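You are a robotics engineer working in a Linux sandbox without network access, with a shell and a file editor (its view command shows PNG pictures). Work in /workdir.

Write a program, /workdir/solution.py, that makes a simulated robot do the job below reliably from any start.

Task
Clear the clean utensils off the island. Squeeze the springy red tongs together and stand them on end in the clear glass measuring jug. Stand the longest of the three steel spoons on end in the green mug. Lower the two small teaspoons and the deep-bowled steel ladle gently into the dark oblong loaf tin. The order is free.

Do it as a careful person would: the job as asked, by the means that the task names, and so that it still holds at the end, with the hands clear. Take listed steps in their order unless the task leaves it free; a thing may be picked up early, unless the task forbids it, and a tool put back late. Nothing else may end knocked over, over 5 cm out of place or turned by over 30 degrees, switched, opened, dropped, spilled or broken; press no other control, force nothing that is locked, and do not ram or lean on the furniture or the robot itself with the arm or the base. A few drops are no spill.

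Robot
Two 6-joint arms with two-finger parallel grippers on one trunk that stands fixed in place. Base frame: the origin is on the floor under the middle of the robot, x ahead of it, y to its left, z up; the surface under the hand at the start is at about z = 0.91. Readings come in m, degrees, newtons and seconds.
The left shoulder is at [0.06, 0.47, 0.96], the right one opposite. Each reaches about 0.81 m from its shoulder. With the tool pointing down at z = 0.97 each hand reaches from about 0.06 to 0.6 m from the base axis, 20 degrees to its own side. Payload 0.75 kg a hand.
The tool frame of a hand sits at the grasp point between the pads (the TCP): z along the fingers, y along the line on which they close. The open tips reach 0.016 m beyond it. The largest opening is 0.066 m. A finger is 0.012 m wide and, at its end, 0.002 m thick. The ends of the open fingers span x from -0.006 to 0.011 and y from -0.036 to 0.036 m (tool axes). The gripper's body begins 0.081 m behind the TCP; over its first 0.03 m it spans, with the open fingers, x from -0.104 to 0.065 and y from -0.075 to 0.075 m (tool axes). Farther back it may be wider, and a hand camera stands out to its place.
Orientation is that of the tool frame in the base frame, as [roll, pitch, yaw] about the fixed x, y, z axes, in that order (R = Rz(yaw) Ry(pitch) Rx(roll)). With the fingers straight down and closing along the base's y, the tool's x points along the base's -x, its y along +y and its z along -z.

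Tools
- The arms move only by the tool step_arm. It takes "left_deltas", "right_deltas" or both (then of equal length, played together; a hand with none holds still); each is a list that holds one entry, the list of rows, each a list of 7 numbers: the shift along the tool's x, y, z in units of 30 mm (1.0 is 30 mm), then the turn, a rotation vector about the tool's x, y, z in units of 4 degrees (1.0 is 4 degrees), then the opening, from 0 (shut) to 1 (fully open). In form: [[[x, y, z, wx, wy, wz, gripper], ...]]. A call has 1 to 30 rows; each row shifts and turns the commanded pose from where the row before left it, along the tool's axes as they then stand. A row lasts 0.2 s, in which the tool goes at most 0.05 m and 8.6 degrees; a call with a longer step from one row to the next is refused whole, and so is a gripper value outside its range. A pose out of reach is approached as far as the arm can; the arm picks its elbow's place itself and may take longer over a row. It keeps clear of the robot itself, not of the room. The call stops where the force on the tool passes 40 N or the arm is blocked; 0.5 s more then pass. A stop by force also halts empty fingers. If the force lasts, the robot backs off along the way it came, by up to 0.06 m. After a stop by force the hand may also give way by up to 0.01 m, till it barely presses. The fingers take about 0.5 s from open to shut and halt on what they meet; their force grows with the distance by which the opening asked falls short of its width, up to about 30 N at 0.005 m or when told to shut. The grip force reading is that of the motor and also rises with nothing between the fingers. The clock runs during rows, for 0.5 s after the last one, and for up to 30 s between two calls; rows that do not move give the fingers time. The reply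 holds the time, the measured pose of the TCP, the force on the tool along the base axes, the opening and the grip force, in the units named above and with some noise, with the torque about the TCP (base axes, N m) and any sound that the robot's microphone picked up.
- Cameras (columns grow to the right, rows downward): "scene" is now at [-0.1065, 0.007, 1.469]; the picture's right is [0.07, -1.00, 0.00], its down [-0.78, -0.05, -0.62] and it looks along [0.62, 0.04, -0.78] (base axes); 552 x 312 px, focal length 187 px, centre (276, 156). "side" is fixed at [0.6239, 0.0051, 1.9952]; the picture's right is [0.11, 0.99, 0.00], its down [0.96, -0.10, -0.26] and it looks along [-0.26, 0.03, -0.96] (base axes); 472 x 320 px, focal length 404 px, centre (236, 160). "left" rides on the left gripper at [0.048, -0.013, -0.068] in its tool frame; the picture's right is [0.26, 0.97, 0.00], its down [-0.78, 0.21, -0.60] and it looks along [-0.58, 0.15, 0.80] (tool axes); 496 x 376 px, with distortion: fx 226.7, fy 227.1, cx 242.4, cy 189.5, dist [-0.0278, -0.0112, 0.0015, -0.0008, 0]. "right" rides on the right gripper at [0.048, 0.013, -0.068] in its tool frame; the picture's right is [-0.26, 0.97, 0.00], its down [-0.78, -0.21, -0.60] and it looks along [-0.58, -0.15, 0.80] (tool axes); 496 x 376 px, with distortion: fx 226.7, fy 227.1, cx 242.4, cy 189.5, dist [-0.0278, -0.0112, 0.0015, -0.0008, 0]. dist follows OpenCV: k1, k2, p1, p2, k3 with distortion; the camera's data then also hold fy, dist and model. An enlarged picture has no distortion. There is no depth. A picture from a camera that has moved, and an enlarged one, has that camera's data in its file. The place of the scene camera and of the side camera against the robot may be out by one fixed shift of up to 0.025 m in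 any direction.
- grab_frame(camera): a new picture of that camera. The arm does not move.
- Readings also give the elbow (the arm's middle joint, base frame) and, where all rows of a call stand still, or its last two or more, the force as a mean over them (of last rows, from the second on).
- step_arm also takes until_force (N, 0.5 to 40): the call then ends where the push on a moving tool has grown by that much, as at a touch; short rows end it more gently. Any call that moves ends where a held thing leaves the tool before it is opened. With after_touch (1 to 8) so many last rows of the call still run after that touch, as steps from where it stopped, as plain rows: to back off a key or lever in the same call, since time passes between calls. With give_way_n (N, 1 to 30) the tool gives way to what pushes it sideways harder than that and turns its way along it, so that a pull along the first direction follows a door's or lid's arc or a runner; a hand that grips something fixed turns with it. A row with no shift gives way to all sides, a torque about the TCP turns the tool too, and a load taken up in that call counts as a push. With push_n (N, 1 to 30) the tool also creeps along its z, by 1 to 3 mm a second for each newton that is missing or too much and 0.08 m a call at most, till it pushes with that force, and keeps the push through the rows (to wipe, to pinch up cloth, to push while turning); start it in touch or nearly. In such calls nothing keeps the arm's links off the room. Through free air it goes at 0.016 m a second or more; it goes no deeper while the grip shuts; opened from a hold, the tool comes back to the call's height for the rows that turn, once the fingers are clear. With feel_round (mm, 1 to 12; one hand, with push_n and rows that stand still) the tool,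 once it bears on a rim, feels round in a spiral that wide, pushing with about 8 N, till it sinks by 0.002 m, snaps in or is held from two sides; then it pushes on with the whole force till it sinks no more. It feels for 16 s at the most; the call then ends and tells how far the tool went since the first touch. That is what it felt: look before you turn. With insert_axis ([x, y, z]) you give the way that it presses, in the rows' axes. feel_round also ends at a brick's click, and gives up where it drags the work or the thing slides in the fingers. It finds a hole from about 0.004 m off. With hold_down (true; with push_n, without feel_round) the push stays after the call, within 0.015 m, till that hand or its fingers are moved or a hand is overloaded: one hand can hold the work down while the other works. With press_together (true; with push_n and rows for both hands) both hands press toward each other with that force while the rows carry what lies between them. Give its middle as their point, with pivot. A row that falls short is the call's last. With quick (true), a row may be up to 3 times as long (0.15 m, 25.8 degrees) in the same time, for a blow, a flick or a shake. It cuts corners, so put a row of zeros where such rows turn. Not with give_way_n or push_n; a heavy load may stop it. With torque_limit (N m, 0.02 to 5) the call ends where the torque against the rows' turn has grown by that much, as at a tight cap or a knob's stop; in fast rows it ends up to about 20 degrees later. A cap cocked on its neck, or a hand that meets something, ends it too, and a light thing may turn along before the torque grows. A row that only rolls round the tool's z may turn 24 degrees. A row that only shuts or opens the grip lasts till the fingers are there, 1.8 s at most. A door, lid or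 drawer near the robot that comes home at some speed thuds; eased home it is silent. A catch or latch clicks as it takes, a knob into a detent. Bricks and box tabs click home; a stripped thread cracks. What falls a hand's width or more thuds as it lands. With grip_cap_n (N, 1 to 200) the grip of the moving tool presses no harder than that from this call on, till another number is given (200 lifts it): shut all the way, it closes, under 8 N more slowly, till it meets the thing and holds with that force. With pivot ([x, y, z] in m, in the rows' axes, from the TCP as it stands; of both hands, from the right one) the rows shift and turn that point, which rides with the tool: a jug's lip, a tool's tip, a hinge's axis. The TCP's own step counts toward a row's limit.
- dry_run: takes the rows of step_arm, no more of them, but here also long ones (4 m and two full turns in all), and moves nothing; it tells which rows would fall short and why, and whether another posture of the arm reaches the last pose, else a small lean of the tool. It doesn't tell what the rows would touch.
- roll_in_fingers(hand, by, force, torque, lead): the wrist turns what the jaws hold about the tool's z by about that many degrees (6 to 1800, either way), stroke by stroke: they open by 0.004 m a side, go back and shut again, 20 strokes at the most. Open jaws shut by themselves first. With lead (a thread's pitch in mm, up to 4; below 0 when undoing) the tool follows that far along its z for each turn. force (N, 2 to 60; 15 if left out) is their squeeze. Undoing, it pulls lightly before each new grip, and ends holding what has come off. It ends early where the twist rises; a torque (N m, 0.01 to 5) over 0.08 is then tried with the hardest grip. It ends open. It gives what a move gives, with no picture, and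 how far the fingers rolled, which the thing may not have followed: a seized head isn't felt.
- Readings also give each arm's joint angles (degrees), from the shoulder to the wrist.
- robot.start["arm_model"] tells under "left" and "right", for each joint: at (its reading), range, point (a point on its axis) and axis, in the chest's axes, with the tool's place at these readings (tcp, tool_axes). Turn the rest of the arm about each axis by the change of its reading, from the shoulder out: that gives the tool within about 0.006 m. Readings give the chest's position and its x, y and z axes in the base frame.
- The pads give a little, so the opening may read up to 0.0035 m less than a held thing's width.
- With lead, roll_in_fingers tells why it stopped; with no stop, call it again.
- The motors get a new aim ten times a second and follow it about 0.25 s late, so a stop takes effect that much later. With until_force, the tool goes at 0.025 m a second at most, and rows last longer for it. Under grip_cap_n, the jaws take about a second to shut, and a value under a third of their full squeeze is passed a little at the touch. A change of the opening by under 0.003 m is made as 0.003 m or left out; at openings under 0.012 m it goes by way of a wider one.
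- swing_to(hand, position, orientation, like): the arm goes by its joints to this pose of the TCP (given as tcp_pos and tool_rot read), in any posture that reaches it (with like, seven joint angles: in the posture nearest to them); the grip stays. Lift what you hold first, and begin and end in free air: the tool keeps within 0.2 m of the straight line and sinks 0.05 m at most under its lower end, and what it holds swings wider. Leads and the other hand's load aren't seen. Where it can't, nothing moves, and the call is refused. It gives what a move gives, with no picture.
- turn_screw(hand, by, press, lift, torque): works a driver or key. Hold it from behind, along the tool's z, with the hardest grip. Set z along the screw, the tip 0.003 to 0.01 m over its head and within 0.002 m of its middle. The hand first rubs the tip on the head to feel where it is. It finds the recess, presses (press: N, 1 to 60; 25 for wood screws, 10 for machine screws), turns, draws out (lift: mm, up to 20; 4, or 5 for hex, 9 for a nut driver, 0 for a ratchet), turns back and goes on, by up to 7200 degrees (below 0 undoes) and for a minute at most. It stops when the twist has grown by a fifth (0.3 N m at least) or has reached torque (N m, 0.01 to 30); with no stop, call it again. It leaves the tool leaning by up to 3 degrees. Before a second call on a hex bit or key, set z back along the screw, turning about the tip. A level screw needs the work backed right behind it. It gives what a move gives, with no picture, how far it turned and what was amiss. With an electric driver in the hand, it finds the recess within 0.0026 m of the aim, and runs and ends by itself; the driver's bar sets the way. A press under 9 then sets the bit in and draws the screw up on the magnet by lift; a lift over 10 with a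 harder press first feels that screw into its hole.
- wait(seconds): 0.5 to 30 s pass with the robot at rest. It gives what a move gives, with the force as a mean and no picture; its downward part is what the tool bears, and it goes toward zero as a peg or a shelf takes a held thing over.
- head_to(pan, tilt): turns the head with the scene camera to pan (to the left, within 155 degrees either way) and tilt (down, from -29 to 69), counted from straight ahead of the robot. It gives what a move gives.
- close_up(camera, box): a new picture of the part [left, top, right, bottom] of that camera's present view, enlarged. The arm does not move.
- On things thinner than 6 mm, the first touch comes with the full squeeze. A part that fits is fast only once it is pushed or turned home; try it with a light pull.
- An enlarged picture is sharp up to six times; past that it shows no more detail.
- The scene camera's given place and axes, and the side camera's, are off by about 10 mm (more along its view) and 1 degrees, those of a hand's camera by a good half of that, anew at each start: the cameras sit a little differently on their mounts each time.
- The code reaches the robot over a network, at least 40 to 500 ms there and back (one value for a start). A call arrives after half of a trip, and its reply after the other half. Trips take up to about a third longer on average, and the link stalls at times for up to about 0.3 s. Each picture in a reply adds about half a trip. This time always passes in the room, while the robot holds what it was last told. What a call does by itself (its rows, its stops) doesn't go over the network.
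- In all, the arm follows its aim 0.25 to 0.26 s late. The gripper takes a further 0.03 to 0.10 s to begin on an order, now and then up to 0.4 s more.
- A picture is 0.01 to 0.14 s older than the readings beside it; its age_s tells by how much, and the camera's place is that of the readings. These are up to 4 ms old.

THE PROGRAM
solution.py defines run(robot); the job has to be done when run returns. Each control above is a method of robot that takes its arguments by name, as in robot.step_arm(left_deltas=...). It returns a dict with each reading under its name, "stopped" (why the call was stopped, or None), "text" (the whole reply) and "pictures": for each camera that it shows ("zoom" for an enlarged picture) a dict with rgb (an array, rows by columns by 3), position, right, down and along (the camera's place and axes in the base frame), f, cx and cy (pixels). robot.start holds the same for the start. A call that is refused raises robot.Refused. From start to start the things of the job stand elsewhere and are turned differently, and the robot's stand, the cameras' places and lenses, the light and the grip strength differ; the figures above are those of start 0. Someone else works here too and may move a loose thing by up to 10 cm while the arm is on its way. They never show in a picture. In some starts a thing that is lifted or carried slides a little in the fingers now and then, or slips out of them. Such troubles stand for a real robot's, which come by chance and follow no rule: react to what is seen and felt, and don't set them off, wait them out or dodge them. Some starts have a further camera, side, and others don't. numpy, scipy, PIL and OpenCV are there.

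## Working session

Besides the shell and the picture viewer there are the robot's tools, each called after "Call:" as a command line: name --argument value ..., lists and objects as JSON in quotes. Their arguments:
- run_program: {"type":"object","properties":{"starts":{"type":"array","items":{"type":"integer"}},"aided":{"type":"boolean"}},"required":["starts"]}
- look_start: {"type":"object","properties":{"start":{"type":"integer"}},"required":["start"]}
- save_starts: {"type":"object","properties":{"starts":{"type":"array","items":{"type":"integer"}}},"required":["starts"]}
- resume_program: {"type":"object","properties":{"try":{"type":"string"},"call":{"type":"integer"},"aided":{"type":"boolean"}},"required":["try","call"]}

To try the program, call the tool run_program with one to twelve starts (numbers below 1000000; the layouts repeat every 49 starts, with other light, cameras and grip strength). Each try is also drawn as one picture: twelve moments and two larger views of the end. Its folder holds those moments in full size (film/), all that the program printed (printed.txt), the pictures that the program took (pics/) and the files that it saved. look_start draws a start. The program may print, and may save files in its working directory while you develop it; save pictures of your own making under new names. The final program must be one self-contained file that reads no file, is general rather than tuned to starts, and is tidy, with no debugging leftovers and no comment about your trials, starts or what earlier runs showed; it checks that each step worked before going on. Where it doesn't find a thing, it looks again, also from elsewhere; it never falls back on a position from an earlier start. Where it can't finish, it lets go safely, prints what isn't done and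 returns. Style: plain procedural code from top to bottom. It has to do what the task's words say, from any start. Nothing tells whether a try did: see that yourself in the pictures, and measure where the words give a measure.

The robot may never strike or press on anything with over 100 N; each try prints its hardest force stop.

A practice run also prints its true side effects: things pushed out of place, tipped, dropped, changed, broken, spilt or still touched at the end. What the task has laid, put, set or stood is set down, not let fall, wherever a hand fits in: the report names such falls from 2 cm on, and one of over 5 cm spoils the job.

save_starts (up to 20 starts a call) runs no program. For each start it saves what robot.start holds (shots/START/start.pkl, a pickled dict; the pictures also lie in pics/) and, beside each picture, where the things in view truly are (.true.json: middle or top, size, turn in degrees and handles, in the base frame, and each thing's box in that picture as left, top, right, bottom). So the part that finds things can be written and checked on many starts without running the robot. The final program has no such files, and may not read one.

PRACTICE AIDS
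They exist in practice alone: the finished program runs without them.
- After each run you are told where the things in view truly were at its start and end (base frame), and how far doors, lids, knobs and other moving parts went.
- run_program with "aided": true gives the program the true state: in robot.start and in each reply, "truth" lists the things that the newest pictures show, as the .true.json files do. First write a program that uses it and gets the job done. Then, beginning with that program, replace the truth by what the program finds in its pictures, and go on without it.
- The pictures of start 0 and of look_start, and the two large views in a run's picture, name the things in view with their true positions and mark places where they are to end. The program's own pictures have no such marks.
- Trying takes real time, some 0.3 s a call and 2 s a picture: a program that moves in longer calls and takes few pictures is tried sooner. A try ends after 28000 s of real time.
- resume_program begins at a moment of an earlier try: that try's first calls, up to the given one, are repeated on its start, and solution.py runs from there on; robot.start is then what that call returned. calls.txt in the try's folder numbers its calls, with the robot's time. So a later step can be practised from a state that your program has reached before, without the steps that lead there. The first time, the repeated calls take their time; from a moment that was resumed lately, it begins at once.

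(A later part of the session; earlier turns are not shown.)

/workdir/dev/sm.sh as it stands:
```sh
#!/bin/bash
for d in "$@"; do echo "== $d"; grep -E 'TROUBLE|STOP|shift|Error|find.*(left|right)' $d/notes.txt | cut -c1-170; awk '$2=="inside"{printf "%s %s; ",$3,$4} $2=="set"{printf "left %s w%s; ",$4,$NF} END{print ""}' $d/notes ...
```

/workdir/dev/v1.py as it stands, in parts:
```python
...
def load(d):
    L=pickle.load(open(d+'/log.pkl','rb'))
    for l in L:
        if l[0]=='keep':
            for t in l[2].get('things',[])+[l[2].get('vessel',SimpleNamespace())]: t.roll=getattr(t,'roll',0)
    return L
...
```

```bash
cd /workdir; dev/sm.sh runs/010* runs/009*; cat dev/tr.py; cat dev/tt.py; cat dev/pc.py
```

```text
== runs/010_start0
left 0.0066 w0.0048; teaspoon 0.72; left -0.0007 w0.0059; teaspoon 0.75; left 0.0118 w0.0122; ladle 0.58; left 0.0054 w0.0092; spoon 0.57; left 0.013 w0.0115; tongs 0.95; 
== runs/010_start15
60 TROUBLE the teaspoon is not where it was
left 0.0094 w0.0065; teaspoon 0.66; left 0.009 w0.0066; teaspoon 0.68; left 0.0029 w0.0124; ladle 0.61; left 0.0019 w0.0083; spoon 0.41; left 0.0074 w0.0112; tongs 0.92; 
== runs/010_start2
left 0.0114 w0.0062; teaspoon 0.67; left 0.0129 w0.0046; teaspoon 0.63; left 0.0174 w0.013; ladle 0.7; left 0.0055 w0.0096; spoon 0.53; left 0.0087 w0.012; tongs 0.91; 
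== runs/010_start20
151 STOP stopped in row 1 (right hand): the held thing left the tool; the commanded pose is now the measured one
151 TROUBLE the right arm was stopped in row 1 (right hand): the held thing left the tool; the commanded pose is now the measured one
152 STOP stopped in row 5 (right hand): the held thing left the tool; the commanded pose is now the measured one
152 TROUBLE the right arm was stopped in row 5 (right hand): the held thing left the tool; the commanded pose is now the measured one
240 shift tongs [ 0.421 -0.184  0.91 ] [ 0.481 -0.224  0.91 ] 1.0 ('right', 0, 1, array([ 0.008,  0.076, -0.102, -0.002]))
left 0.0091 w0.0063; teaspoon 0.67; left 0.0051 w0.0027; teaspoon 0.71; left 0.0093 w0.0026; ladle 0.81; left 0.0036 w0.0092; spoon 0.73; left 0.014 w0.0114; tongs 0.89; 
== runs/010_start41
193 shift tongs [ 0.435 -0.12   0.91 ] [0.465 0.07  0.91 ] 14.3 ('right', 0, -1, array([-0.018, -0.418, -0.147,  0.001]))
left 0.0073 w0.006; teaspoon 0.73; left 0.0065 w0.0062; teaspoon 0.78; left 0.0092 w0.014; ladle 0.5; left -0.0009 w0.0088; spoon 0.41; left 0.0083 w0.0116; tongs 0.88; 
== runs/010_start43
64 STOP stopped in row 7 (left hand): the held thing left the tool; the commanded pose is now the measured one
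64 TROUBLE the left arm was stopped in row 7 (left hand): the held thing left the tool; the commanded pose is now the measured one
124 STOP stopped in row 7 (left hand): the held thing left the tool; the commanded pose is now the measured one
124 TROUBLE the left arm was stopped in row 7 (left hand): the held thing left the tool; the commanded pose is now the measured one
241 shift tongs [ 0.438 -0.082  0.91 ] [ 0.488 -0.082  0.91 ] 4.3 ('right', 1, 1, array([ 0.014,  0.35 ,  0.031, -0.008]))
left 0.0097 w0.0063; teaspoon 0.66; left 0.0071 w0.0061; teaspoon 0.82; left 0.0039 w0.0129; ladle 0.58; left -0.0011 w0.0093; spoon 0.43; left 0.0121 w0.0107; tongs 0.91; 
== runs/009_start0
left 0.0067 w0.0044; teaspoon 0.75; left -0.0012 w0.0052; teaspoon 0.74; left 0.0081 w0.0; ladle 0.51; left 0.0083 w0.0081; spoon 0.66; left 0.0124 w0.0115; tongs 0.93; 
== runs/009_start16
63 STOP stopped in row 7 (left hand): the held thing left the tool; the commanded pose is now the measured one
63 TROUBLE the left arm was stopped in row 7 (left hand): the held thing left the tool; the commanded pose is now the measured one
216 shift tongs [ 0.475 -0.051  0.91 ] [0.505 0.029 0.91 ] 9.1 ('right', 1, -1, array([ 0.027,  0.385,  0.205, -0.001]))
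220 TROUBLE the tongs is not where it was
225 shift tongs [ 0.415 -0.07   0.91 ] [0.505 0.04  0.91 ] 9.4 ('right', 1, -1, array([ 0.02 ,  0.37 ,  0.254, -0.006]))
left 0.0094 w0.0053; teaspoon 0.73; left 0.0104 w0.0056; teaspoon 0.68; left 0.0094 w0.0115; ladle 0.66; left 0.0003 w0.0087; spoon 0.44; left 0.0083 w0.0121; tongs 0.85; 
== runs/009_start33
58 TROUBLE the teaspoon is not where it was
100 shift teaspoon [0.55  0.198 0.91 ] [ 0.48  -0.002  0.91 ] 7.8 ('left', 0, 0, array([-0.045, -0.34 ,  0.123,  0.01 ]))
233 shift tongs [ 0.502 -0.233  0.91 ] [ 0.542 -0.203  0.91 ] 0.3 ('right', 0, 1, array([ 0.007,  0.021, -0.034,  0.003]))
left 0.011 w0.002; teaspoon 0.64; left 0.0096 w0.002; teaspoon 0.61; left 0.0122 w0.0123; ladle 0.53; left 0.0005 w0.0083; spoon 0.44; left 0.0117 w0.0115; tongs 0.91; 
# trace of calls: python dev/tr.py rundir first last
import pickle,sys,numpy as np
from scipy.spatial.transform import Rotation as R
np.set_printoptions(precision=1,suppress=True,linewidth=220)
L=[l for l in pickle.load(open(sys.argv[1]+'/log.pkl','rb')) if l[0]!='keep']
prev=None
for i,(n,kw,r) in enumerate(L):
    if int(sys.argv[2])<=i+1<=int(sys.argv[3]):
        if n=='step_arm':
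            h='left' if 'left_deltas' in kw else 'right'; rows=np.array(kw[h+'_deltas'][0])
            Rm=R.from_euler('xyz',prev[h+'_tool_rot'],degrees=True).as_matrix()
            print(i+1,h[0],'n%2d'%len(rows),'cmd',Rm@rows[:,:3].sum(0)*30,'got',(np.array(r[h+'_tcp_pos'])-prev[h+'_tcp_pos'])*1000,'z%.4f'%r[h+'_tcp_pos'][2],'F',np.array(r[h+'_wrist_force']),'w%.4f'%r[h+'_width'],'g',r[h+'_grip_force'],'t%.1f'%(r['time_s']-prev['time_s']),{k:v for k,v in kw.items() if 'deltas' not in k} or '',(r['stopped'] or '')[:int(sys.argv[4]) if len(sys.argv)>4 else 60])
        else: print(i+1,n,kw)
    if 'left_tcp_pos' in r: prev=r
# truth changes through a run
import pickle,sys,numpy as np
L=[l for l in pickle.load(open(sys.argv[1]+'/log.pkl','rb')) if l[0]!='keep']
known=[]
for i,(n,kw,r) in enumerate(L):
    for t in r.get('truth',[]):
        if t['name'] in ('teaspoon','spoon','tongs','sauce ladle','loaf tin','mug','measuring jug'):
            c=np.array(t.get('centre',t.get('top'))); key=t['name']+('' if 'centre' in t else ' top')
            if not any(k==key and np.linalg.norm(c-p)<0.002 for k,p in known):
                known.append((key,c))
                if i: print(i+1,n,key,c,t.get('yaw'),t.get('size'))
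# pictures of calls: python dev/pc.py run ncols scale n1 n2 ...
exec(open('dev/v1.py').read())
L=[l for l in load(sys.argv[1]) if l[0]!='keep']; ims=[]
for n in sys.argv[4:]:
    for p in L[int(n)-1][2].get('pictures',{}).values():
        im=p['rgb'][:,:,::-1].copy(); cv2.putText(im,n,(5,15),0,0.5,(0,255,255),1); ims.append(im)
sheet(ims,int(sys.argv[2]),sc=float(sys.argv[3]))
```

```bash
cd /workdir; cat runs/010_start20/notes.txt | cut -c1-200; ls runs/010_start20
```

```text
8 level 0.78 -0.0049
11 find tin None [(0.78), (0.67), (0.57), (0.52)] [(0.77)] (array([ 0.324, -0.127,  0.91 ]), 0)
14 find mug None [(0.85), (0.85), (0.85), (0.85)] [(0.87), (0.88), (0.87)] (array([0.634, 0.045, 0.91 ]), 0)
15 find tongs None [(0.41), (0.21), (0.2), (0.2)] [(0.48)] (array([ 0.421, -0.184,  0.91 ]), 0)
18 find jug None [(0.67), (0.67), (0.66), (0.64)] [(0.62), (0.63), (0.62)] (array([ 0.608, -0.129,  0.91 ]), 0)
19 find ladle None [(0.59), (0.34), (0.31)] [(0.59)] (array([ 0.553, -0.318,  0.91 ]), 0)
20 find spoon None [(0.81), (0.8)] [(0.81)] (array([0.359, 0.089, 0.91 ]), 0)
21 find teaspoon None [(0.62), (0.56), (0.56), (0.29)] [(0.66)] (array([0.376, 0.24 , 0.91 ]), 0)
22 find teaspoon None [(0.56), (0.56), (0.29), (0.28)] [(0.7)] (array([0.495, 0.044, 0.91 ]), 0)
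24 sighting left 0.4 29 [0.0211 0.0103 0.0137]
26 sighting left 0.46 30 [-0.003   0.0006 -0.0037]
29 sighting left 0.47 30 [ 0.0124 -0.0029  0.0008]
31 sighting left 0.4 32 [-0.0048  0.0006 -0.002 ]
33 sighting left 0.49 27 [ 0.0043 -0.0008  0.0011]
35 sighting left 0.34 34 [-0.0052 -0.001  -0.0071]
35 arm [ 1.   0.2  0.1 -1.5 -0.8  2. ] [-0.0013  0.003  -0.0104]
37 sighting right 0.56 29 [0.0231 0.0003 0.0034]
39 sighting right 0.6 22 [ 0.0073 -0.0059  0.0029]
42 sighting right 0.48 35 [ 0.0052  0.0075 -0.0016]
44 sighting right 0.54 20 [0.0011 0.0081 0.0114]
46 sighting right 0.5 20 [-0.0016 -0.     -0.0001]
48 sighting right 0.41 29 [-0.     -0.0034 -0.0006]
48 arm [ 0.   0.2 -0.4 -0.3  0.9 -1.3] [ 0.0045 -0.0026  0.0011]
48 plan teaspoon 5.6 1.9 ('left', 0, (-0.016), array([-18.,   3.,   0.]))
55 look 0.01 teaspoon 0.74 0 [-0.0009  0.0018  0.    ]
57 look 0.004 teaspoon 0.68 0 [-0.0001 -0.0009  0.    ]
58 down [-0.0006 -0.0011 -0.0014]
59 down [ 0.0011  0.0027 -0.0009]
60 lower 0.0057 0.0053 7.3 0.032
61 lower 0.0057 0.0038 13.9 0.0316
62 relieved 0.0019 12.0
62 touch 0.0036 [0.0017 0.0016 0.0026]
63 shut 0.0058 [ 0.     -0.0004  0.    ]
66 held teaspoon 0 0.0058 1.31 1.11 [ 1.  0. -3. -1.]
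66 placing 4.6 [ 0.007 -0.015  0.021 -0.111  3.16 ]
70 held teaspoon 0 0.0056 1.13 1.01 [-0.  1. -1.  2.]
70 there tin 0.78 0.89 0.0013
71 in [ 0.0038  0.0011 -0.0002] 6.8 0.0056
72 in [-0.003  -0.0018  0.0047] 3.4 0.0056
73 in [ 0.003   0.0014 -0.0048] 4.9 0.0056
74 lower 0.0057 0.0061 5.9 0.0063
75 lower 0.0057 0.002 12.2 0.0063
76 relieved 0.0037 11.2
76 set down 0.0091 [ 0.0037 -0.0001  0.0031] 0.0063
80 inside teaspoon 0.67 [-0.003 -0.007 -0.073  0.126 -0.037]
84 there tin 0.78 1.0 0.0022
84 there mug 0.84 1.0 0.0014
84 there tongs 0.85 0.32 0.004
84 there jug 0.66 1.0 0.0025
84 there ladle 0.59 1.0 0.0027
84 there spoon 0.8 1.0 0.001
84 there teaspoon 0.56 1.0 0.0016
84 plan teaspoon 5.8 3.5 ('right', 0, (-0.012), array([-22.,  -9.,  -1.]))
91 look 0.01 teaspoon 0.78 0 [ 0.0001 -0.0029  0.    ]
93 look 0.004 teaspoon 0.75 0 [-0.0014  0.001   0.    ]
94 down [0.002  0.0004 0.0023]
95 down [-0.0009 -0.0015 -0.0014]
96 lower 0.0057 0.004 6.9 0.032
97 lower 0.0057 0.0052 5.7 0.0321
98 lower 0.0046 -0.0002 16.9 0.0323
99 relieved 0.0049 6.0
99 touch 0.0036 [0.0004 0.0002 0.0021]
100 shut 0.0051 [0. 0. 0.]
103 held teaspoon 0 0.0051 0.8 0.7 [ 4.  3. -0. -4.]
103 placing 2.5 [-0.001  0.015  0.042  0.114  0.02 ]
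106 held teaspoon 0 0.0019 0.98 0.9 [-6.  0.  1.  1.]
106 there tin 0.8 0.85 0.0008
107 in [ 0.0005 -0.0006 -0.0048] -5.3 0.0019
108 in [-0.0016  0.0012  0.0018] 7.4 0.0019
109 in [ 0.0008 -0.0012  0.0006] 7.7 0.0019
110 lower 0.0057 0.006 7.0 0.0024
111 lower 0.0057 0.0057 7.2 0.0024
112 lower 0.0057 0.0027 11.8 0.0024
113 lower 0.0057 0.0031 16.7 0.0027
114 relieved 0.0056 4.9
114 set down 0.0051 [ 0.0028  0.0004 -0.0009] 0.0027
118 inside teaspoon 0.71 [-0.001  0.002 -0.021  0.006  0.31 ]
122 there tin 0.78 1.0 0.0017
122 there mug 0.85 1.0 0.0013
122 there tongs 0.84 0.32 0.0043
122 there jug 0.66 1.0 0.0025
122 there ladle 0.59 1.0 0.0027
122 there spoon 0.8 1.0 0.0008
122 plan ladle 0.3 0.0 ('right', 0, (-0.012), array([ 1., -1.,  0.]))
129 look 0.01 ladle 0.64 0 [0.0003 0.0016 0.    ]
131 look 0.004 ladle 0.77 0 [0.0015 0.0049 0.    ]
132 down [-0.001   0.0015  0.0013]
133 down [ 0.0008 -0.0009  0.0001]
134 lower 0.0057 0.0064 7.5 0.0398
135 lower 0.0057 0.0037 11.4 0.0396
136 lower 0.0049 0.0001 19.1 0.0376
137 relieved 0.0069 9.2
137 touch 0.0042 [ 0.001  -0.0006  0.003 ]
138 shut 0.0121 [-0.0003 -0.0001 -0.    ]
141 held ladle 0 0.0119 1.27 1.08 [ 4.  1. -1.  1.]
141 placing 0.3 [0.    0.    0.    0.    3.142]
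144 held ladle 0 0.0119 1.04 0.98 [ 3.  1.  2. -0.]
144 there tin 0.69 0.88 0.0027
145 in [ 0.0024 -0.0014 -0.0043] -8.2 0.0119
146 in [-0.0015  0.0019  0.0006] 6.6 0.0119
147 in [ 0.0022 -0.0009  0.0002] 6.7 0.0119
148 lower 0.0057 0.0047 6.2 0.0124
149 lower 0.0057 0.0045 7.0 0.0122
150 lower 0.0057 0.0055 17.4 0.0114
151 STOP stopped in row 1 (right hand): the held thing left the tool; the commanded pose is now the measured one
151 TROUBLE the right arm was stopped in row 1 (right hand): the held thing left the tool; the commanded pose is now the measured one
152 STOP stopped in row 5 (right hand): the held thing left the tool; the commanded pose is now the measured one
152 TROUBLE the right arm was stopped in row 5 (right hand): the held thing left the tool; the commanded pose is now the measured one
156 lower 0.0057 0.0036 10.8 0.0039
157 lower 0.0057 0.0041 8.9 0.0036
158 lower 0.0057 0.0059 8.5 0.0007
164 there tin 0.77 1.0 0.0014
164 there mug 0.85 1.0 0.0014
164 there tongs 0.84 0.32 0.0039
164 there jug 0.65 1.0 0.002
164 there ladle 0.41 1.0 0.0092
164 there spoon 0.8 1.0 0.0008
164 plan ladle 0.5 0.1 ('right', 0, (-0.009), array([4., 1., 0.]))
171 look 0.01 ladle 0.66 1.45 [-0.0107 -0.011   0.    ]
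173 look 0.004 ladle 0.65 1.45 [0.0008 0.0082 0.    ]
174 down [-0.0012  0.0027 -0.0002]
175 down [ 0.002  -0.003   0.0004]
176 lower 0.0057 0.0052 7.1 0.0391
177 lower 0.0057 0.0048 10.9 0.0393
178 lower 0.0052 0.0001 19.3 0.0377
179 relieved 0.0051 10.9
179 touch 0.0039 [ 0.0014 -0.0033  0.0029]
180 shut 0.0043 [-0.0009  0.0004  0.0019]
183 held ladle -1.45 0.0019 0.73 0.7 [-1.  0. -0. -2.]
183 held ladle 1.45 0.0019 1.17 1.04 [ 3. -5.  1. -2.]
183 placing 0.7 [-0.     0.001 -0.002 -0.057  3.143]
186 held ladle -1.45 0.0019 0.63 0.59 [-3.  2.  1.  4.]
186 held ladle 1.45 0.0019 0.99 0.87 [-3.  2.  2.  4.]
186 there tin 0.75 0.88 0.0003
187 in [0.0002 0.001  0.0007] 3.9 0.0019
188 in [ 0.0007 -0.001  -0.0028] 6.5 0.0019
189 in [ 0.0003 -0.0001  0.    ] 5.9 0.002
190 lower 0.0057 0.0056 6.5 0.0026
191 lower 0.0057 0.0051 7.1 0.0026
192 lower 0.0057 0.0016 11.7 0.0027
193 relieved 0.0041 6.6
193 set down 0.0093 [0.0009 0.0014 0.0033] 0.0026
197 inside ladle 0.81 [-0.02   0.025  0.098 -0.15  -0.091]
201 there tin 0.78 1.0 0.0022
201 there mug 0.85 1.0 0.0014
201 there tongs 0.86 0.32 0.0018
201 there jug 0.65 1.0 0.0029
201 there spoon 0.8 1.0 0.0009
201 plan spoon 2.3 0.5 ('left', 0, (-0.027), array([7., 4., 0.]))
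208 look 0.01 spoon 0.81 0 [-0.003   0.0004  0.    ]
210 look 0.004 spoon 0.84 0 [ 0.0045 -0.0005  0.    ]
211 down [-0.     -0.0002  0.0007]
212 down [-0.0009  0.0003 -0.0003]
213 lower 0.0057 0.0063 7.0 0.0337
214 lower 0.0057 0.0049 11.2 0.0338
215 lower 0.0033 -0.0009 17.8 0.0342
216 relieved 0.0042 9.2
216 touch 0.0029 [-0.0004  0.0001  0.0019]
217 shut 0.0087 [ 0.0003  0.0001 -0.0009]
220 held spoon 0 0.0087 1.26 1.11 [ 5.  1. -1.  2.]
220 placing 2.1 [-0.348  0.323  0.006]
223 held spoon 0 0.0087 1.14 1.0 [-2. -1.  2. -1.]
223 there mug 0.86 1.0 0.0021
224 in [-0.001  -0.0017  0.0021] 2.5 0.0087
225 in [-0.      0.0017  0.0003] 4.5 0.0087
226 in [-0.0014 -0.0014 -0.0005] 4.2 0.0087
227 lower 0.0057 0.0046 3.7 0.0092
228 lower 0.0057 0.0053 4.3 0.0092
229 lower 0.0057 0.0047 5.7 0.0092
230 lower 0.0057 -0.0 6.7 0.0092
231 lower 0.0057 0.0019 8.6 0.0092
232 relieved 0.0095 4.8
232 set down 0.0036 [-0.001  -0.0005 -0.0024] 0.0092
237 inside spoon 0.73 [-0.071  0.452 -0.203]
240 there tin 0.77 1.0 0.0012
240 there tongs 0.84 0.32 0.0042
240 there jug 0.66 1.0 0.0013
240 plan tongs 69.0 66.1 ('right', 1, (-0.033), array([  2., -31.,   0.]))
240 shift tongs [ 0.421 -0.184  0.91 ] [ 0.481 -0.224  0.91 ] 1.0 ('right', 0, 1, array([ 0.008,  0.076, -0.102, -0.002]))
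242 look 0.01 tongs 0.85 0 [-0.005   0.0018  0.    ]
244 look 0.004 tongs 0.71 0 [ 0.0021 -0.002   0.    ]
245 down [ 0.0022 -0.0038  0.0008]
246 down [-0.0003  0.0027  0.0018]
247 lower 0.0057 0.0048 7.0 0.027
248 lower 0.0056 0.0062 11.2 0.0269
248 touch -0.0013 [-0.001   0.0035  0.0037]
249 shut 0.0032 [ 0.     -0.0001 -0.0004]
253 lower 0.0057 0.0059 5.7 0.0032
254 lower 0.0057 0.0053 4.7 0.0032
255 lower 0.0029 0.0026 6.6 0.0032
260 there tin 0.83 1.0 0.0008
260 there tongs 0.89 0.98 0.0027
260 there jug 0.66 1.0 0.0013
260 plan tongs 1.1 0.0 ('right', 1, (-0.02), array([-2., -0., -0.]))
267 look 0.01 tongs 0.71 0 [-0.0011 -0.0149  0.    ]
269 look 0.004 tongs 0.72 0 [0.0016 0.0087 0.    ]
270 down [-0.0004  0.0008 -0.0036]
271 down [ 0.0006 -0.001   0.001 ]
272 lower 0.0057 0.0048 6.8 0.0597
273 lower 0.0049 0.0061 6.7 0.0597
273 touch -0.0019 [ 0.0006 -0.0019  0.0032]
274 shut 0.0116 [ 0.0023 -0.0013 -0.0002]
277 held tongs 0 0.0114 1.33 1.21 [-4.  2. -2. -0.]
277 placing 0.9 [0.926 0.263 0.001]
280 held tongs 0 0.0116 1.08 1.04 [ 3. -0.  0.  0.]
280 there jug 0.63 1.0 0.0005
281 in [-0.0001  0.0001 -0.    ] 8.0 0.0116
282 in [-0.0009 -0.0006  0.0004] 5.8 0.0116
283 in [-0.0015  0.0027  0.0011] 3.9 0.0116
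284 lower 0.0057 0.007 4.7 0.0116
285 lower 0.0057 0.0009 6.8 0.0114
286 lower 0.0057 -0.0 8.4 0.0114
287 relieved 0.0105 3.4
287 set down 0.014 [-0.0021  0.0039  0.008 ] 0.0114
292 inside tongs 0.89 [-0.02   0.094 -0.009]
295 there tin 0.84 1.0 0.0008
295 cpu 90.041392001
calls.txt
film
film.png
log.pkl
notes.txt
pics
printed.txt
solution.py
```

```bash
cd /workdir; export OMP_NUM_THREADS=1; python dev/tr.py runs/010_start20 143 162; python dev/tt.py runs/010_start20; echo; python dev/tr.py runs/010_start43 60 66;  python dev/tr.py runs/010_start43 120 126; python dev/tt.py runs/010_start43; cat runs/010_start20/printed.txt; sed -n 148,156p runs/010_start20/calls.txt | cut -c1-300
```

```text
143 close_up {'camera': 'scene', 'box': [226, 116, 414, 223]}
144 close_up {'camera': 'left', 'box': [138, 91, 272, 192]}
145 r n 3 cmd [  5.6   3.6 -17. ] got [ 3.9  0.3 -8.7] z1.0182 F [-10.6 -17.   -8.2] w0.0119 g 32.6 t3.0 {'grip_cap_n': 200} 
146 r n 7 cmd [ -5.2   0.6 -50.3] got [ -4.5   3.4 -44.7] z0.9735 F [2.8 2.9 6.6] w0.0119 g 33.5 t2.2 {'grip_cap_n': 200} 
147 r n 5 cmd [  6.1  -5.2 -29.5] got [  4.5  -3.4 -30. ] z0.9435 F [2.3 3.9 6.7] w0.0119 g 33.1 t1.8 {'grip_cap_n': 200} 
148 r n 4 cmd [-0.  -0.  -5.7] got [ 0.5 -0.5 -4.8] z0.9387 F [2.2 3.7 6.2] w0.0124 g 8.3 t1.7 {'grip_cap_n': 7} 
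149 r n 4 cmd [-0.  -0.  -5.7] got [ 0.3 -0.1 -4.5] z0.9342 F [0.9 3.9 7. ] w0.0122 g 7.7 t1.6 {'grip_cap_n': 7} 
150 r n 4 cmd [-0.  -0.  -5.6] got [ 0.1  0.3 -4.9] z0.9293 F [-0.8  0.4 17.4] w0.0114 g 4.4 t1.7 {'grip_cap_n': 7} 
151 r n 4 cmd [-0.  -0.  -5.6] got [-0.6  0.3 -0.2] z0.9291 F [-3.1 -2.3 -2.1] w0.0083 g 6.3 t1.4 {'grip_cap_n': 7} stopped in row 1 (right hand): the held thing left the tool;
152 r n 8 cmd [  4.6   1.1 119.4] got [ 2.4 -1.7 58.5] z0.9876 F [-2.2 -2.5 -1.7] w0.0043 g 5.6 t2.2 {'grip_cap_n': 7} stopped in row 5 (right hand): the held thing left the tool;
153 r n 4 cmd [ 2.5 -1.5 60.8] got [ 0.2 -3.3 46.4] z1.0340 F [ -1.   -1.4 -10.5] w0.0039 g 4.6 t1.6 {'grip_cap_n': 7} 
154 r n15 cmd [ 254.9 -152.2  -82.2] got [ 227.3 -183.1  -59.5] z0.9745 F [5.7 2.5 7.6] w0.0037 g 5.8 t3.9 {'grip_cap_n': 7} 
155 r n 5 cmd [  1.5  -7.2 -33.9] got [  1.3  -6.3 -33.6] z0.9409 F [4.8 2.2 6. ] w0.0036 g 5.7 t1.9 {'grip_cap_n': 7} 
156 r n 4 cmd [-0.  -0.  -5.7] got [ 1.5 -1.8 -4.3] z0.9366 F [ 9.4  3.1 10.8] w0.0039 g 7.0 t1.6 {'grip_cap_n': 7} 
157 r n 4 cmd [-0.   0.  -5.7] got [ 0.3 -0.1 -4.5] z0.9321 F [6.1 2.9 8.9] w0.0036 g 4.9 t1.7 {'grip_cap_n': 7} 
158 r n 4 cmd [-0.   0.  -5.7] got [-0.8 -0.5 -6.1] z0.9260 F [-4.4 -1.4  8.5] w0.0007 g 32.3 t2.2 {'grip_cap_n': 7} 
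159 r n 4 cmd [0. 0. 0.] got [-0.1 -0.3  0.4] z0.9264 F [-0.1  0.   0.4] w0.0241 g 0.0 t2.7 {'grip_cap_n': 7} 
160 r n 8 cmd [  4.    1.  114.4] got [ -1.    0.1 106.1] z1.0325 F [-26.5  -9.4 -11.9] w0.0241 g 0.0 t2.4 {'grip_cap_n': 7} 
161 r n11 cmd [-265.4 -110.8  205.1] got [-261.7 -131.8  194.5] z1.2270 F [10.1 -1.1 11.4] w0.0660 g 0.2 t3.1 {'grip_cap_n': 7} 
162 l n 5 cmd [-24.4   1.1  11.1] got [-20.8   0.7   8.5] z1.2271 F [ -1.1   0.3 -10.3] w0.0660 g 0.1 t1.9 {'grip_cap_n': 7} 
2 step_arm mug [0.594 0.052 0.957] 142.0 [0.116, 0.078, 0.095]
63 step_arm teaspoon [0.353 0.238 0.917] -22.0 [0.14, 0.029, 0.014]
64 step_arm teaspoon [0.351 0.238 1.025] -22.0 [0.14, 0.029, 0.014]
67 step_arm teaspoon [0.342 0.026 1.083] 163.0 [0.14, 0.029, 0.014]
68 step_arm teaspoon [ 0.314 -0.124  1.017] -90.0 [0.14, 0.029, 0.014]
71 step_arm teaspoon [ 0.321 -0.124  1.016] -90.0 [0.14, 0.029, 0.014]
72 step_arm teaspoon [ 0.314 -0.126  0.969] -90.0 [0.14, 0.029, 0.014]
73 step_arm teaspoon [ 0.32  -0.123  0.93 ] -89.0 [0.14, 0.029, 0.014]
74 step_arm teaspoon [ 0.32  -0.123  0.923] -89.0 [0.14, 0.029, 0.014]
75 step_arm teaspoon [ 0.321 -0.125  0.921] -89.0 [0.14, 0.029, 0.014]
77 step_arm loaf tin [ 0.298 -0.13   0.945] -90.0 [0.25, 0.13, 0.07]
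100 step_arm teaspoon [0.472 0.039 0.917] 79.0 [0.14, 0.029, 0.014]
101 step_arm teaspoon [0.476 0.039 1.035] 79.0 [0.14, 0.029, 0.014]
103 close_up teaspoon [0.474 0.039 1.036] 86.0 [0.14, 0.029, 0.014]
104 step_arm teaspoon [ 0.278 -0.133  1.017] 100.0 [0.14, 0.029, 0.014]
107 step_arm teaspoon [ 0.281 -0.128  1.012] 100.0 [0.14, 0.029, 0.014]
108 step_arm teaspoon [ 0.28  -0.127  0.969] 100.0 [0.14, 0.029, 0.014]
109 step_arm teaspoon [ 0.282 -0.128  0.939] 100.0 [0.14, 0.029, 0.014]
110 step_arm teaspoon [ 0.283 -0.128  0.933] 100.0 [0.14, 0.029, 0.014]
111 step_arm teaspoon [ 0.283 -0.129  0.926] 99.0 [0.14, 0.029, 0.014]
112 step_arm teaspoon [ 0.284 -0.128  0.924] 99.0 [0.14, 0.029, 0.014]
115 step_arm teaspoon [ 0.283 -0.127  0.921] 109.0 [0.14, 0.029, 0.014]
115 step_arm teaspoon [ 0.324 -0.124  0.921] -91.0 [0.14, 0.029, 0.014]
139 step_arm sauce ladle [ 0.528 -0.318  1.046] -107.0 [0.201, 0.056, 0.059]
142 step_arm sauce ladle [ 0.3   -0.129  1.042] -90.0 [0.201, 0.056, 0.059]
145 step_arm sauce ladle [ 0.304 -0.128  1.033] -89.0 [0.201, 0.056, 0.059]
146 step_arm sauce ladle [ 0.299 -0.125  0.988] -90.0 [0.201, 0.056, 0.059]
147 step_arm sauce ladle [ 0.303 -0.127  0.958] -90.0 [0.201, 0.056, 0.059]
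148 step_arm sauce ladle [ 0.304 -0.128  0.953] -90.0 [0.201, 0.056, 0.059]
149 step_arm teaspoon [ 0.322 -0.124  0.923] -90.0 [0.14, 0.029, 0.014]
149 step_arm sauce ladle [ 0.303 -0.128  0.949] -90.0 [0.201, 0.056, 0.059]
150 step_arm sauce ladle [ 0.299 -0.127  0.945] -92.0 [0.201, 0.056, 0.059]
151 step_arm sauce ladle [ 0.29  -0.125  0.939] -97.0 [0.201, 0.056, 0.059]
152 step_arm sauce ladle [ 0.289 -0.126  0.975] -97.0 [0.201, 0.056, 0.059]
153 step_arm sauce ladle [ 0.29  -0.128  1.018] -102.0 [0.201, 0.056, 0.059]
154 step_arm sauce ladle [ 0.511 -0.305  0.961] -120.0 [0.201, 0.056, 0.059]
155 step_arm sauce ladle [ 0.512 -0.312  0.932] -119.0 [0.201, 0.056, 0.059]
156 step_arm sauce ladle [ 0.514 -0.314  0.931] -119.0 [0.201, 0.056, 0.059]
159 step_arm sauce ladle [ 0.522 -0.321  0.936] -110.0 [0.201, 0.056, 0.059]
180 step_arm sauce ladle [ 0.517 -0.318  0.933] -110.0 [0.201, 0.056, 0.059]
181 step_arm sauce ladle [ 0.516 -0.318  1.033] -112.0 [0.201, 0.056, 0.059]
184 step_arm sauce ladle [ 0.287 -0.132  1.025] -83.0 [0.201, 0.056, 0.059]
187 step_arm sauce ladle [ 0.292 -0.132  1.025] -82.0 [0.201, 0.056, 0.059]
188 step_arm sauce ladle [ 0.292 -0.134  0.972] -83.0 [0.201, 0.056, 0.059]
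189 step_arm sauce ladle [ 0.291 -0.133  0.945] -82.0 [0.201, 0.056, 0.059]
190 step_arm sauce ladle [ 0.291 -0.133  0.939] -82.0 [0.201, 0.056, 0.059]
191 step_arm sauce ladle [ 0.292 -0.133  0.936] -81.0 [0.201, 0.056, 0.059]
192 step_arm sauce ladle [ 0.292 -0.132  0.934] -81.0 [0.201, 0.056, 0.059]
194 step_arm teaspoon [ 0.331 -0.122  0.921] -90.0 [0.14, 0.029, 0.014]
194 step_arm sauce ladle [ 0.294 -0.132  0.935] -80.0 [0.201, 0.056, 0.059]
218 step_arm spoon [0.334 0.085 1.025] -163.0 [0.189, 0.039, 0.018]
221 step_arm spoon [0.637 0.03  1.12 ] 154.0 [0.189, 0.039, 0.018]
224 step_arm spoon [0.633 0.03  1.121] 156.0 [0.189, 0.039, 0.018]
225 step_arm spoon [0.634 0.033 1.046] 152.0 [0.189, 0.039, 0.018]
226 step_arm spoon [0.627 0.032 1.021] 154.0 [0.189, 0.039, 0.018]
227 step_arm spoon [0.627 0.032 1.017] 155.0 [0.189, 0.039, 0.018]
228 step_arm spoon [0.627 0.032 1.011] 155.0 [0.189, 0.039, 0.018]
229 step_arm spoon [0.627 0.031 1.007] 155.0 [0.189, 0.039, 0.018]
233 step_arm spoon [0.633 0.031 0.993] 160.0 [0.189, 0.039, 0.018]
250 step_arm tongs [ 0.408 -0.198  0.955] -89.0 [0.269, 0.045, 0.03]
251 step_arm tongs [ 0.472 -0.239  0.974] -103.0 [0.269, 0.045, 0.03]
252 step_arm tongs [ 0.47  -0.237  0.94 ] -102.0 [0.269, 0.045, 0.03]
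253 step_arm tongs [ 0.469 -0.238  0.934] -102.0 [0.269, 0.045, 0.03]
254 step_arm tongs [ 0.469 -0.238  0.928] -102.0 [0.269, 0.045, 0.03]
255 step_arm tongs [ 0.47  -0.237  0.926] -102.0 [0.269, 0.045, 0.03]
274 step_arm tongs [ 0.458 -0.235  0.925] -111.0 [0.269, 0.045, 0.03]
275 step_arm tongs [ 0.459 -0.237  1.032] -111.0 [0.269, 0.045, 0.03]
278 step_arm tongs [ 0.595 -0.11   1.178] -156.0 [0.269, 0.045, 0.03]
281 step_arm tongs [ 0.594 -0.111  1.18 ] -158.0 [0.269, 0.045, 0.03]
282 step_arm tongs [ 0.594 -0.112  1.095] -157.0 [0.269, 0.045, 0.03]
283 step_arm tongs [ 0.596 -0.105  1.06 ] -158.0 [0.269, 0.045, 0.03]
284 step_arm tongs [ 0.596 -0.105  1.053] -156.0 [0.269, 0.045, 0.03]
288 step_arm tongs [ 0.616 -0.104  1.049] -130.0 [0.269, 0.045, 0.03]

60 l n 4 cmd [-0.  -0.  -5.7] got [ 0.4  0.3 -6.3] z0.9267 F [ 3.  -1.1  6.4] w0.0320 g 0.1 t1.4 {'grip_cap_n': 200} 
61 l n 3 cmd [-0.  -0.  -2.3] got [ 0.3  0.  -0.3] z0.9264 F [ 6.9 -3.2 14.2] w0.0319 g 0.1 t1.2 {'grip_cap_n': 200} 
62 l n 1 cmd [ 0.  -0.   0.9] got [0.  0.1 0. ] z0.9264 F [ 4.2 -2.1 12.8] w0.0320 g 0.0 t0.8 {'grip_cap_n': 200} 
63 l n 1 cmd [0. 0. 0.] got [-0.4 -2.9 -0.2] z0.9262 F [ 7.2 -5.2 11. ] w0.0053 g 33.0 t1.0 {'grip_cap_n': 200} 
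64 l n 8 cmd [  4.1  -6.4 114.7] got [-0.9  0.3 92.3] z1.0185 F [11.7 -3.6  6.9] w0.0000 g 26.0 t2.5 {'grip_cap_n': 200} stopped in row 7 (left hand): the held thing left the tool; 
65 l n 1 cmd [0. 0. 0.] got [ 0.2  0.  -0.1] z1.0184 F [ 4.7 -2.6  3.7] w0.0140 g 0.1 t1.4 {'grip_cap_n': 200} 
66 l n12 cmd [-195.9  -33.7  221.5] got [-214.5  101.8  215.8] z1.2342 F [12.5  1.  12.2] w0.0660 g 0.1 t3.1 {'grip_cap_n': 200} 
120 l n 4 cmd [ 0.   0.1 -5.7] got [-0.2 -0.2 -5.7] z0.9280 F [ 3.9 -1.4  7.8] w0.0327 g 0.1 t1.5 {'grip_cap_n': 7} 
121 l n 3 cmd [-0.   0.  -4.3] got [ 0.5  0.2 -1.4] z0.9266 F [ 7.  -2.8 15.5] w0.0328 g 0.2 t1.2 {'grip_cap_n': 7} 
122 l n 1 cmd [ 0.  -0.   1.6] got [0.  0.1 0. ] z0.9266 F [-0.3 -1.3 10.6] w0.0327 g 0.4 t0.8 {'grip_cap_n': 7} 
123 l n 1 cmd [0. 0. 0.] got [ 0.6  6.1 -0.1] z0.9265 F [-5.9  4.7  5.3] w0.0052 g 32.7 t1.0 {'grip_cap_n': 200} 
124 l n 8 cmd [  5.9   3.4 114.5] got [ 1.5  0.4 94.1] z1.0206 F [13.  -3.7  7.1] w0.0000 g 25.8 t2.3 {'grip_cap_n': 200} stopped in row 7 (left hand): the held thing left the tool; 
125 l n 1 cmd [0. 0. 0.] got [ 0.3  0.  -0.2] z1.0204 F [ 8.7 -3.3  4.2] w0.0140 g 0.0 t1.5 {'grip_cap_n': 200} 
126 l n12 cmd [-206.   -43.6  217.7] got [-228.7  101.8  213.6] z1.2340 F [12.6  1.6 11.2] w0.0660 g 0.1 t3.0 {'grip_cap_n': 200} 
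24 step_arm measuring jug [ 0.63  -0.007  0.969] -90.0 [0.155, 0.109, 0.118]
64 step_arm teaspoon [0.527 0.339 0.917] 174.0 [0.14, 0.029, 0.014]
87 step_arm teaspoon [0.332 0.279 1.026] 169.0 [0.14, 0.029, 0.014]
90 step_arm teaspoon [ 0.335 -0.032  1.021] -90.0 [0.14, 0.029, 0.014]
93 step_arm teaspoon [ 0.338 -0.026  1.014] -90.0 [0.14, 0.029, 0.014]
94 step_arm teaspoon [ 0.337 -0.029  0.966] -90.0 [0.14, 0.029, 0.014]
95 step_arm teaspoon [ 0.336 -0.029  0.934] -90.0 [0.14, 0.029, 0.014]
96 step_arm teaspoon [ 0.336 -0.029  0.928] -90.0 [0.14, 0.029, 0.014]
97 step_arm teaspoon [ 0.336 -0.029  0.922] -90.0 [0.14, 0.029, 0.014]
123 step_arm teaspoon [0.528 0.343 0.917] 177.0 [0.14, 0.029, 0.014]
124 step_arm teaspoon [0.549 0.342 0.917] 177.0 [0.14, 0.029, 0.014]
146 step_arm teaspoon [0.549 0.345 0.918] 179.0 [0.14, 0.029, 0.014]
147 step_arm teaspoon [0.549 0.344 1.026] 178.0 [0.14, 0.029, 0.014]
150 step_arm teaspoon [ 0.364 -0.025  1.017] 87.0 [0.14, 0.029, 0.014]
153 step_arm teaspoon [ 0.367 -0.028  1.011] 88.0 [0.14, 0.029, 0.014]
154 step_arm teaspoon [ 0.364 -0.031  0.97 ] 88.0 [0.14, 0.029, 0.014]
155 step_arm teaspoon [ 0.368 -0.023  0.929] 89.0 [0.14, 0.029, 0.014]
156 step_arm teaspoon [ 0.371 -0.025  0.924] 89.0 [0.14, 0.029, 0.014]
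157 step_arm teaspoon [ 0.371 -0.026  0.922] 89.0 [0.14, 0.029, 0.014]
182 step_arm sauce ladle [ 0.524 -0.304  0.94 ] 87.0 [0.201, 0.056, 0.059]
183 step_arm sauce ladle [ 0.523 -0.306  1.045] 87.0 [0.201, 0.056, 0.059]
186 step_arm sauce ladle [ 0.352 -0.035  1.044] 92.0 [0.201, 0.056, 0.059]
189 step_arm sauce ladle [ 0.349 -0.029  1.038] 92.0 [0.201, 0.056, 0.059]
190 step_arm sauce ladle [ 0.354 -0.036  0.989] 92.0 [0.201, 0.056, 0.059]
191 step_arm sauce ladle [ 0.347 -0.026  0.962] 91.0 [0.201, 0.056, 0.059]
192 step_arm sauce ladle [ 0.347 -0.025  0.953] 91.0 [0.201, 0.056, 0.059]
193 step_arm sauce ladle [ 0.347 -0.025  0.95 ] 91.0 [0.201, 0.056, 0.059]
194 step_arm teaspoon [ 0.332 -0.03   0.921] -88.0 [0.14, 0.029, 0.014]
194 step_arm sauce ladle [ 0.347 -0.027  0.944] 90.0 [0.201, 0.056, 0.059]
197 step_arm teaspoon [ 0.373 -0.025  0.921] 88.0 [0.14, 0.029, 0.014]
197 step_arm teaspoon [ 0.32  -0.03   0.921] -82.0 [0.14, 0.029, 0.014]
219 step_arm spoon [0.453 0.21  0.919] 100.0 [0.189, 0.039, 0.018]
220 step_arm spoon [0.455 0.211 1.027] 100.0 [0.189, 0.039, 0.018]
223 step_arm spoon [0.636 0.195 1.114] 140.0 [0.189, 0.039, 0.018]
226 step_arm spoon [0.636 0.193 1.116] 140.0 [0.189, 0.039, 0.018]
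227 step_arm spoon [0.633 0.19  1.046] 140.0 [0.189, 0.039, 0.018]
228 step_arm spoon [0.63  0.198 1.02 ] 141.0 [0.189, 0.039, 0.018]
229 step_arm spoon [0.631 0.199 1.015] 142.0 [0.189, 0.039, 0.018]
230 step_arm spoon [0.631 0.199 1.01 ] 142.0 [0.189, 0.039, 0.018]
231 step_arm spoon [0.631 0.199 1.005] 142.0 [0.189, 0.039, 0.018]
232 step_arm spoon [0.629 0.201 1.001] 143.0 [0.189, 0.039, 0.018]
233 step_arm spoon [0.628 0.202 0.999] 144.0 [0.189, 0.039, 0.018]
234 step_arm spoon [0.634 0.198 0.993] 144.0 [0.189, 0.039, 0.018]
251 step_arm tongs [ 0.464 -0.079  0.925] -89.0 [0.269, 0.045, 0.03]
252 step_arm tongs [ 0.465 -0.081  0.951] -92.0 [0.269, 0.045, 0.03]
253 step_arm tongs [ 0.516 -0.073  0.98 ] -92.0 [0.269, 0.045, 0.03]
254 step_arm tongs [ 0.518 -0.074  0.941] -92.0 [0.269, 0.045, 0.03]
255 step_arm tongs [ 0.516 -0.073  0.931] -91.0 [0.269, 0.045, 0.03]
256 step_arm tongs [ 0.516 -0.073  0.929] -92.0 [0.269, 0.045, 0.03]
257 step_arm tongs [ 0.516 -0.072  0.926] -92.0 [0.269, 0.045, 0.03]
276 step_arm tongs [ 0.496 -0.071  0.925] -102.0 [0.269, 0.045, 0.03]
277 step_arm tongs [ 0.496 -0.072  1.035] -101.0 [0.269, 0.045, 0.03]
280 step_arm tongs [ 0.648 -0.015  1.186] -166.0 [0.269, 0.045, 0.03]
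283 step_arm tongs [ 0.643 -0.011  1.181] -159.0 [0.269, 0.045, 0.03]
284 step_arm tongs [ 0.645 -0.012  1.095] -157.0 [0.269, 0.045, 0.03]
285 step_arm tongs [ 0.646 -0.007  1.065] -157.0 [0.269, 0.045, 0.03]
286 step_arm tongs [ 0.646 -0.007  1.058] -157.0 [0.269, 0.045, 0.03]
287 step_arm tongs [ 0.644 -0.006  1.054] -158.0 [0.269, 0.045, 0.03]
288 step_arm tongs [ 0.644 -0.006  1.052] -157.0 [0.269, 0.045, 0.03]
290 step_arm tongs [ 0.663 -0.004  1.05 ] -127.0 [0.269, 0.045, 0.03]
Setback: the right arm was stopped in row 1 (right hand): the held thing left the tool; the commanded pose is now the measured one.
Setback: the right arm was stopped in row 5 (right hand): the held thing left the tool; the commanded pose is now the measured one.
148 295.7 s step_arm
149 297.4 s step_arm
150 298.8 s step_arm
151 301.0 s step_arm
152 302.6 s step_arm
153 306.5 s step_arm
154 308.4 s step_arm
155 310.0 s step_arm
156 311.7 s step_arm
```

View /workdir/runs/010_start20/film.png

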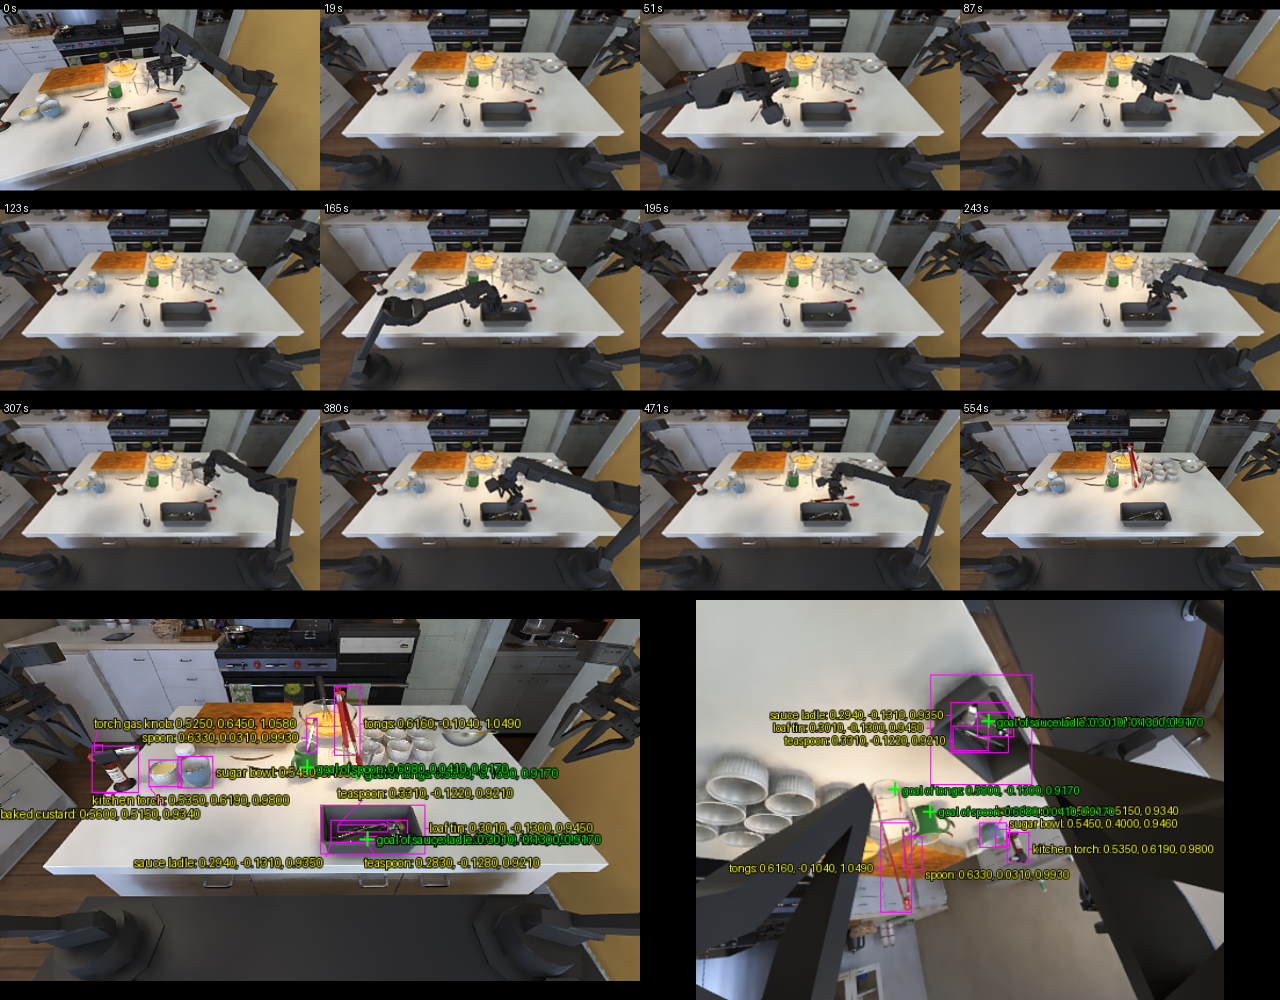

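```bash
cd /workdir; export OMP_NUM_THREADS=1; cat > dev/sl.py <<'E'
# all "left the tool" stops and sounds
import pickle,sys,numpy as np,glob
for d in sys.argv[1:]:
    try: L=[l for l in pickle.load(open(d+'/log.pkl','rb')) if l[0]!='keep']
    except Exception as e: print(d,'nolog'); continue
    prev=None
    for i,l in enumerate(L):
        n,kw,r=l[:3]
        if not isinstance(r,dict): continue
        if n=='step_arm':
            h='left' if 'left_deltas' in kw else 'right'
            snd=[x for x in r['text'].split('\n') if 'sound' in x or 'heard' in x or 'thud' in x]
            if 'left the tool' in (r['stopped'] or '') or snd:
                print(d,i+1,h,np.round(prev[h+'_tcp_pos'],3),np.round(r[h+'_tcp_pos'],3),prev[h+'_width'],r[h+'_width'],(r['stopped'] or '')[:20],snd)
        if 'left_tcp_pos' in r: prev=r
E
python dev/sl.py runs/00[6-9]* runs/010*
```

```text
runs/007_start25 60 left [0.341 0.327 0.926] [0.342 0.329 1.042] 0.0055 0.0 stopped in row 8 (le []
runs/008_start16 60 left [0.363 0.338 0.926] [0.358 0.336 1.029] 0.0053 0.0 stopped in row 7 (le []
runs/008_start16 150 right [ 0.592 -0.195  1.029] [ 0.463 -0.03   1.052] 0.0115 0.0 stopped in row 8 (ri []
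runs/008_start33 76 left [0.506 0.164 0.925] [0.507 0.166 0.996] 0.0059 0.0 stopped in row 5 (le []
runs/008_start33 96 left [0.503 0.174 0.923] [0.503 0.176 1.012] 0.0064 0.0 stopped in row 6 (le []
runs/008_start33 192 left [0.423 0.078 0.924] [0.423 0.079 1.014] 0.009 0.0 stopped in row 6 (le []
runs/009_start16 63 left [0.368 0.339 0.926] [0.367 0.338 1.022] 0.0056 0.0 stopped in row 7 (le []
runs/010_start20 151 right [ 0.306 -0.109  0.929] [ 0.305 -0.109  0.929] 0.0114 0.0083 stopped in row 1 (ri []
runs/010_start20 152 right [ 0.305 -0.109  0.929] [ 0.307 -0.11   0.988] 0.0083 0.0043 stopped in row 5 (ri []
runs/010_start43 64 left [0.523 0.342 0.926] [0.522 0.343 1.018] 0.0053 0.0 stopped in row 7 (le []
runs/010_start43 124 left [0.538 0.343 0.926] [0.539 0.344 1.021] 0.0052 0.0 stopped in row 7 (le []
```

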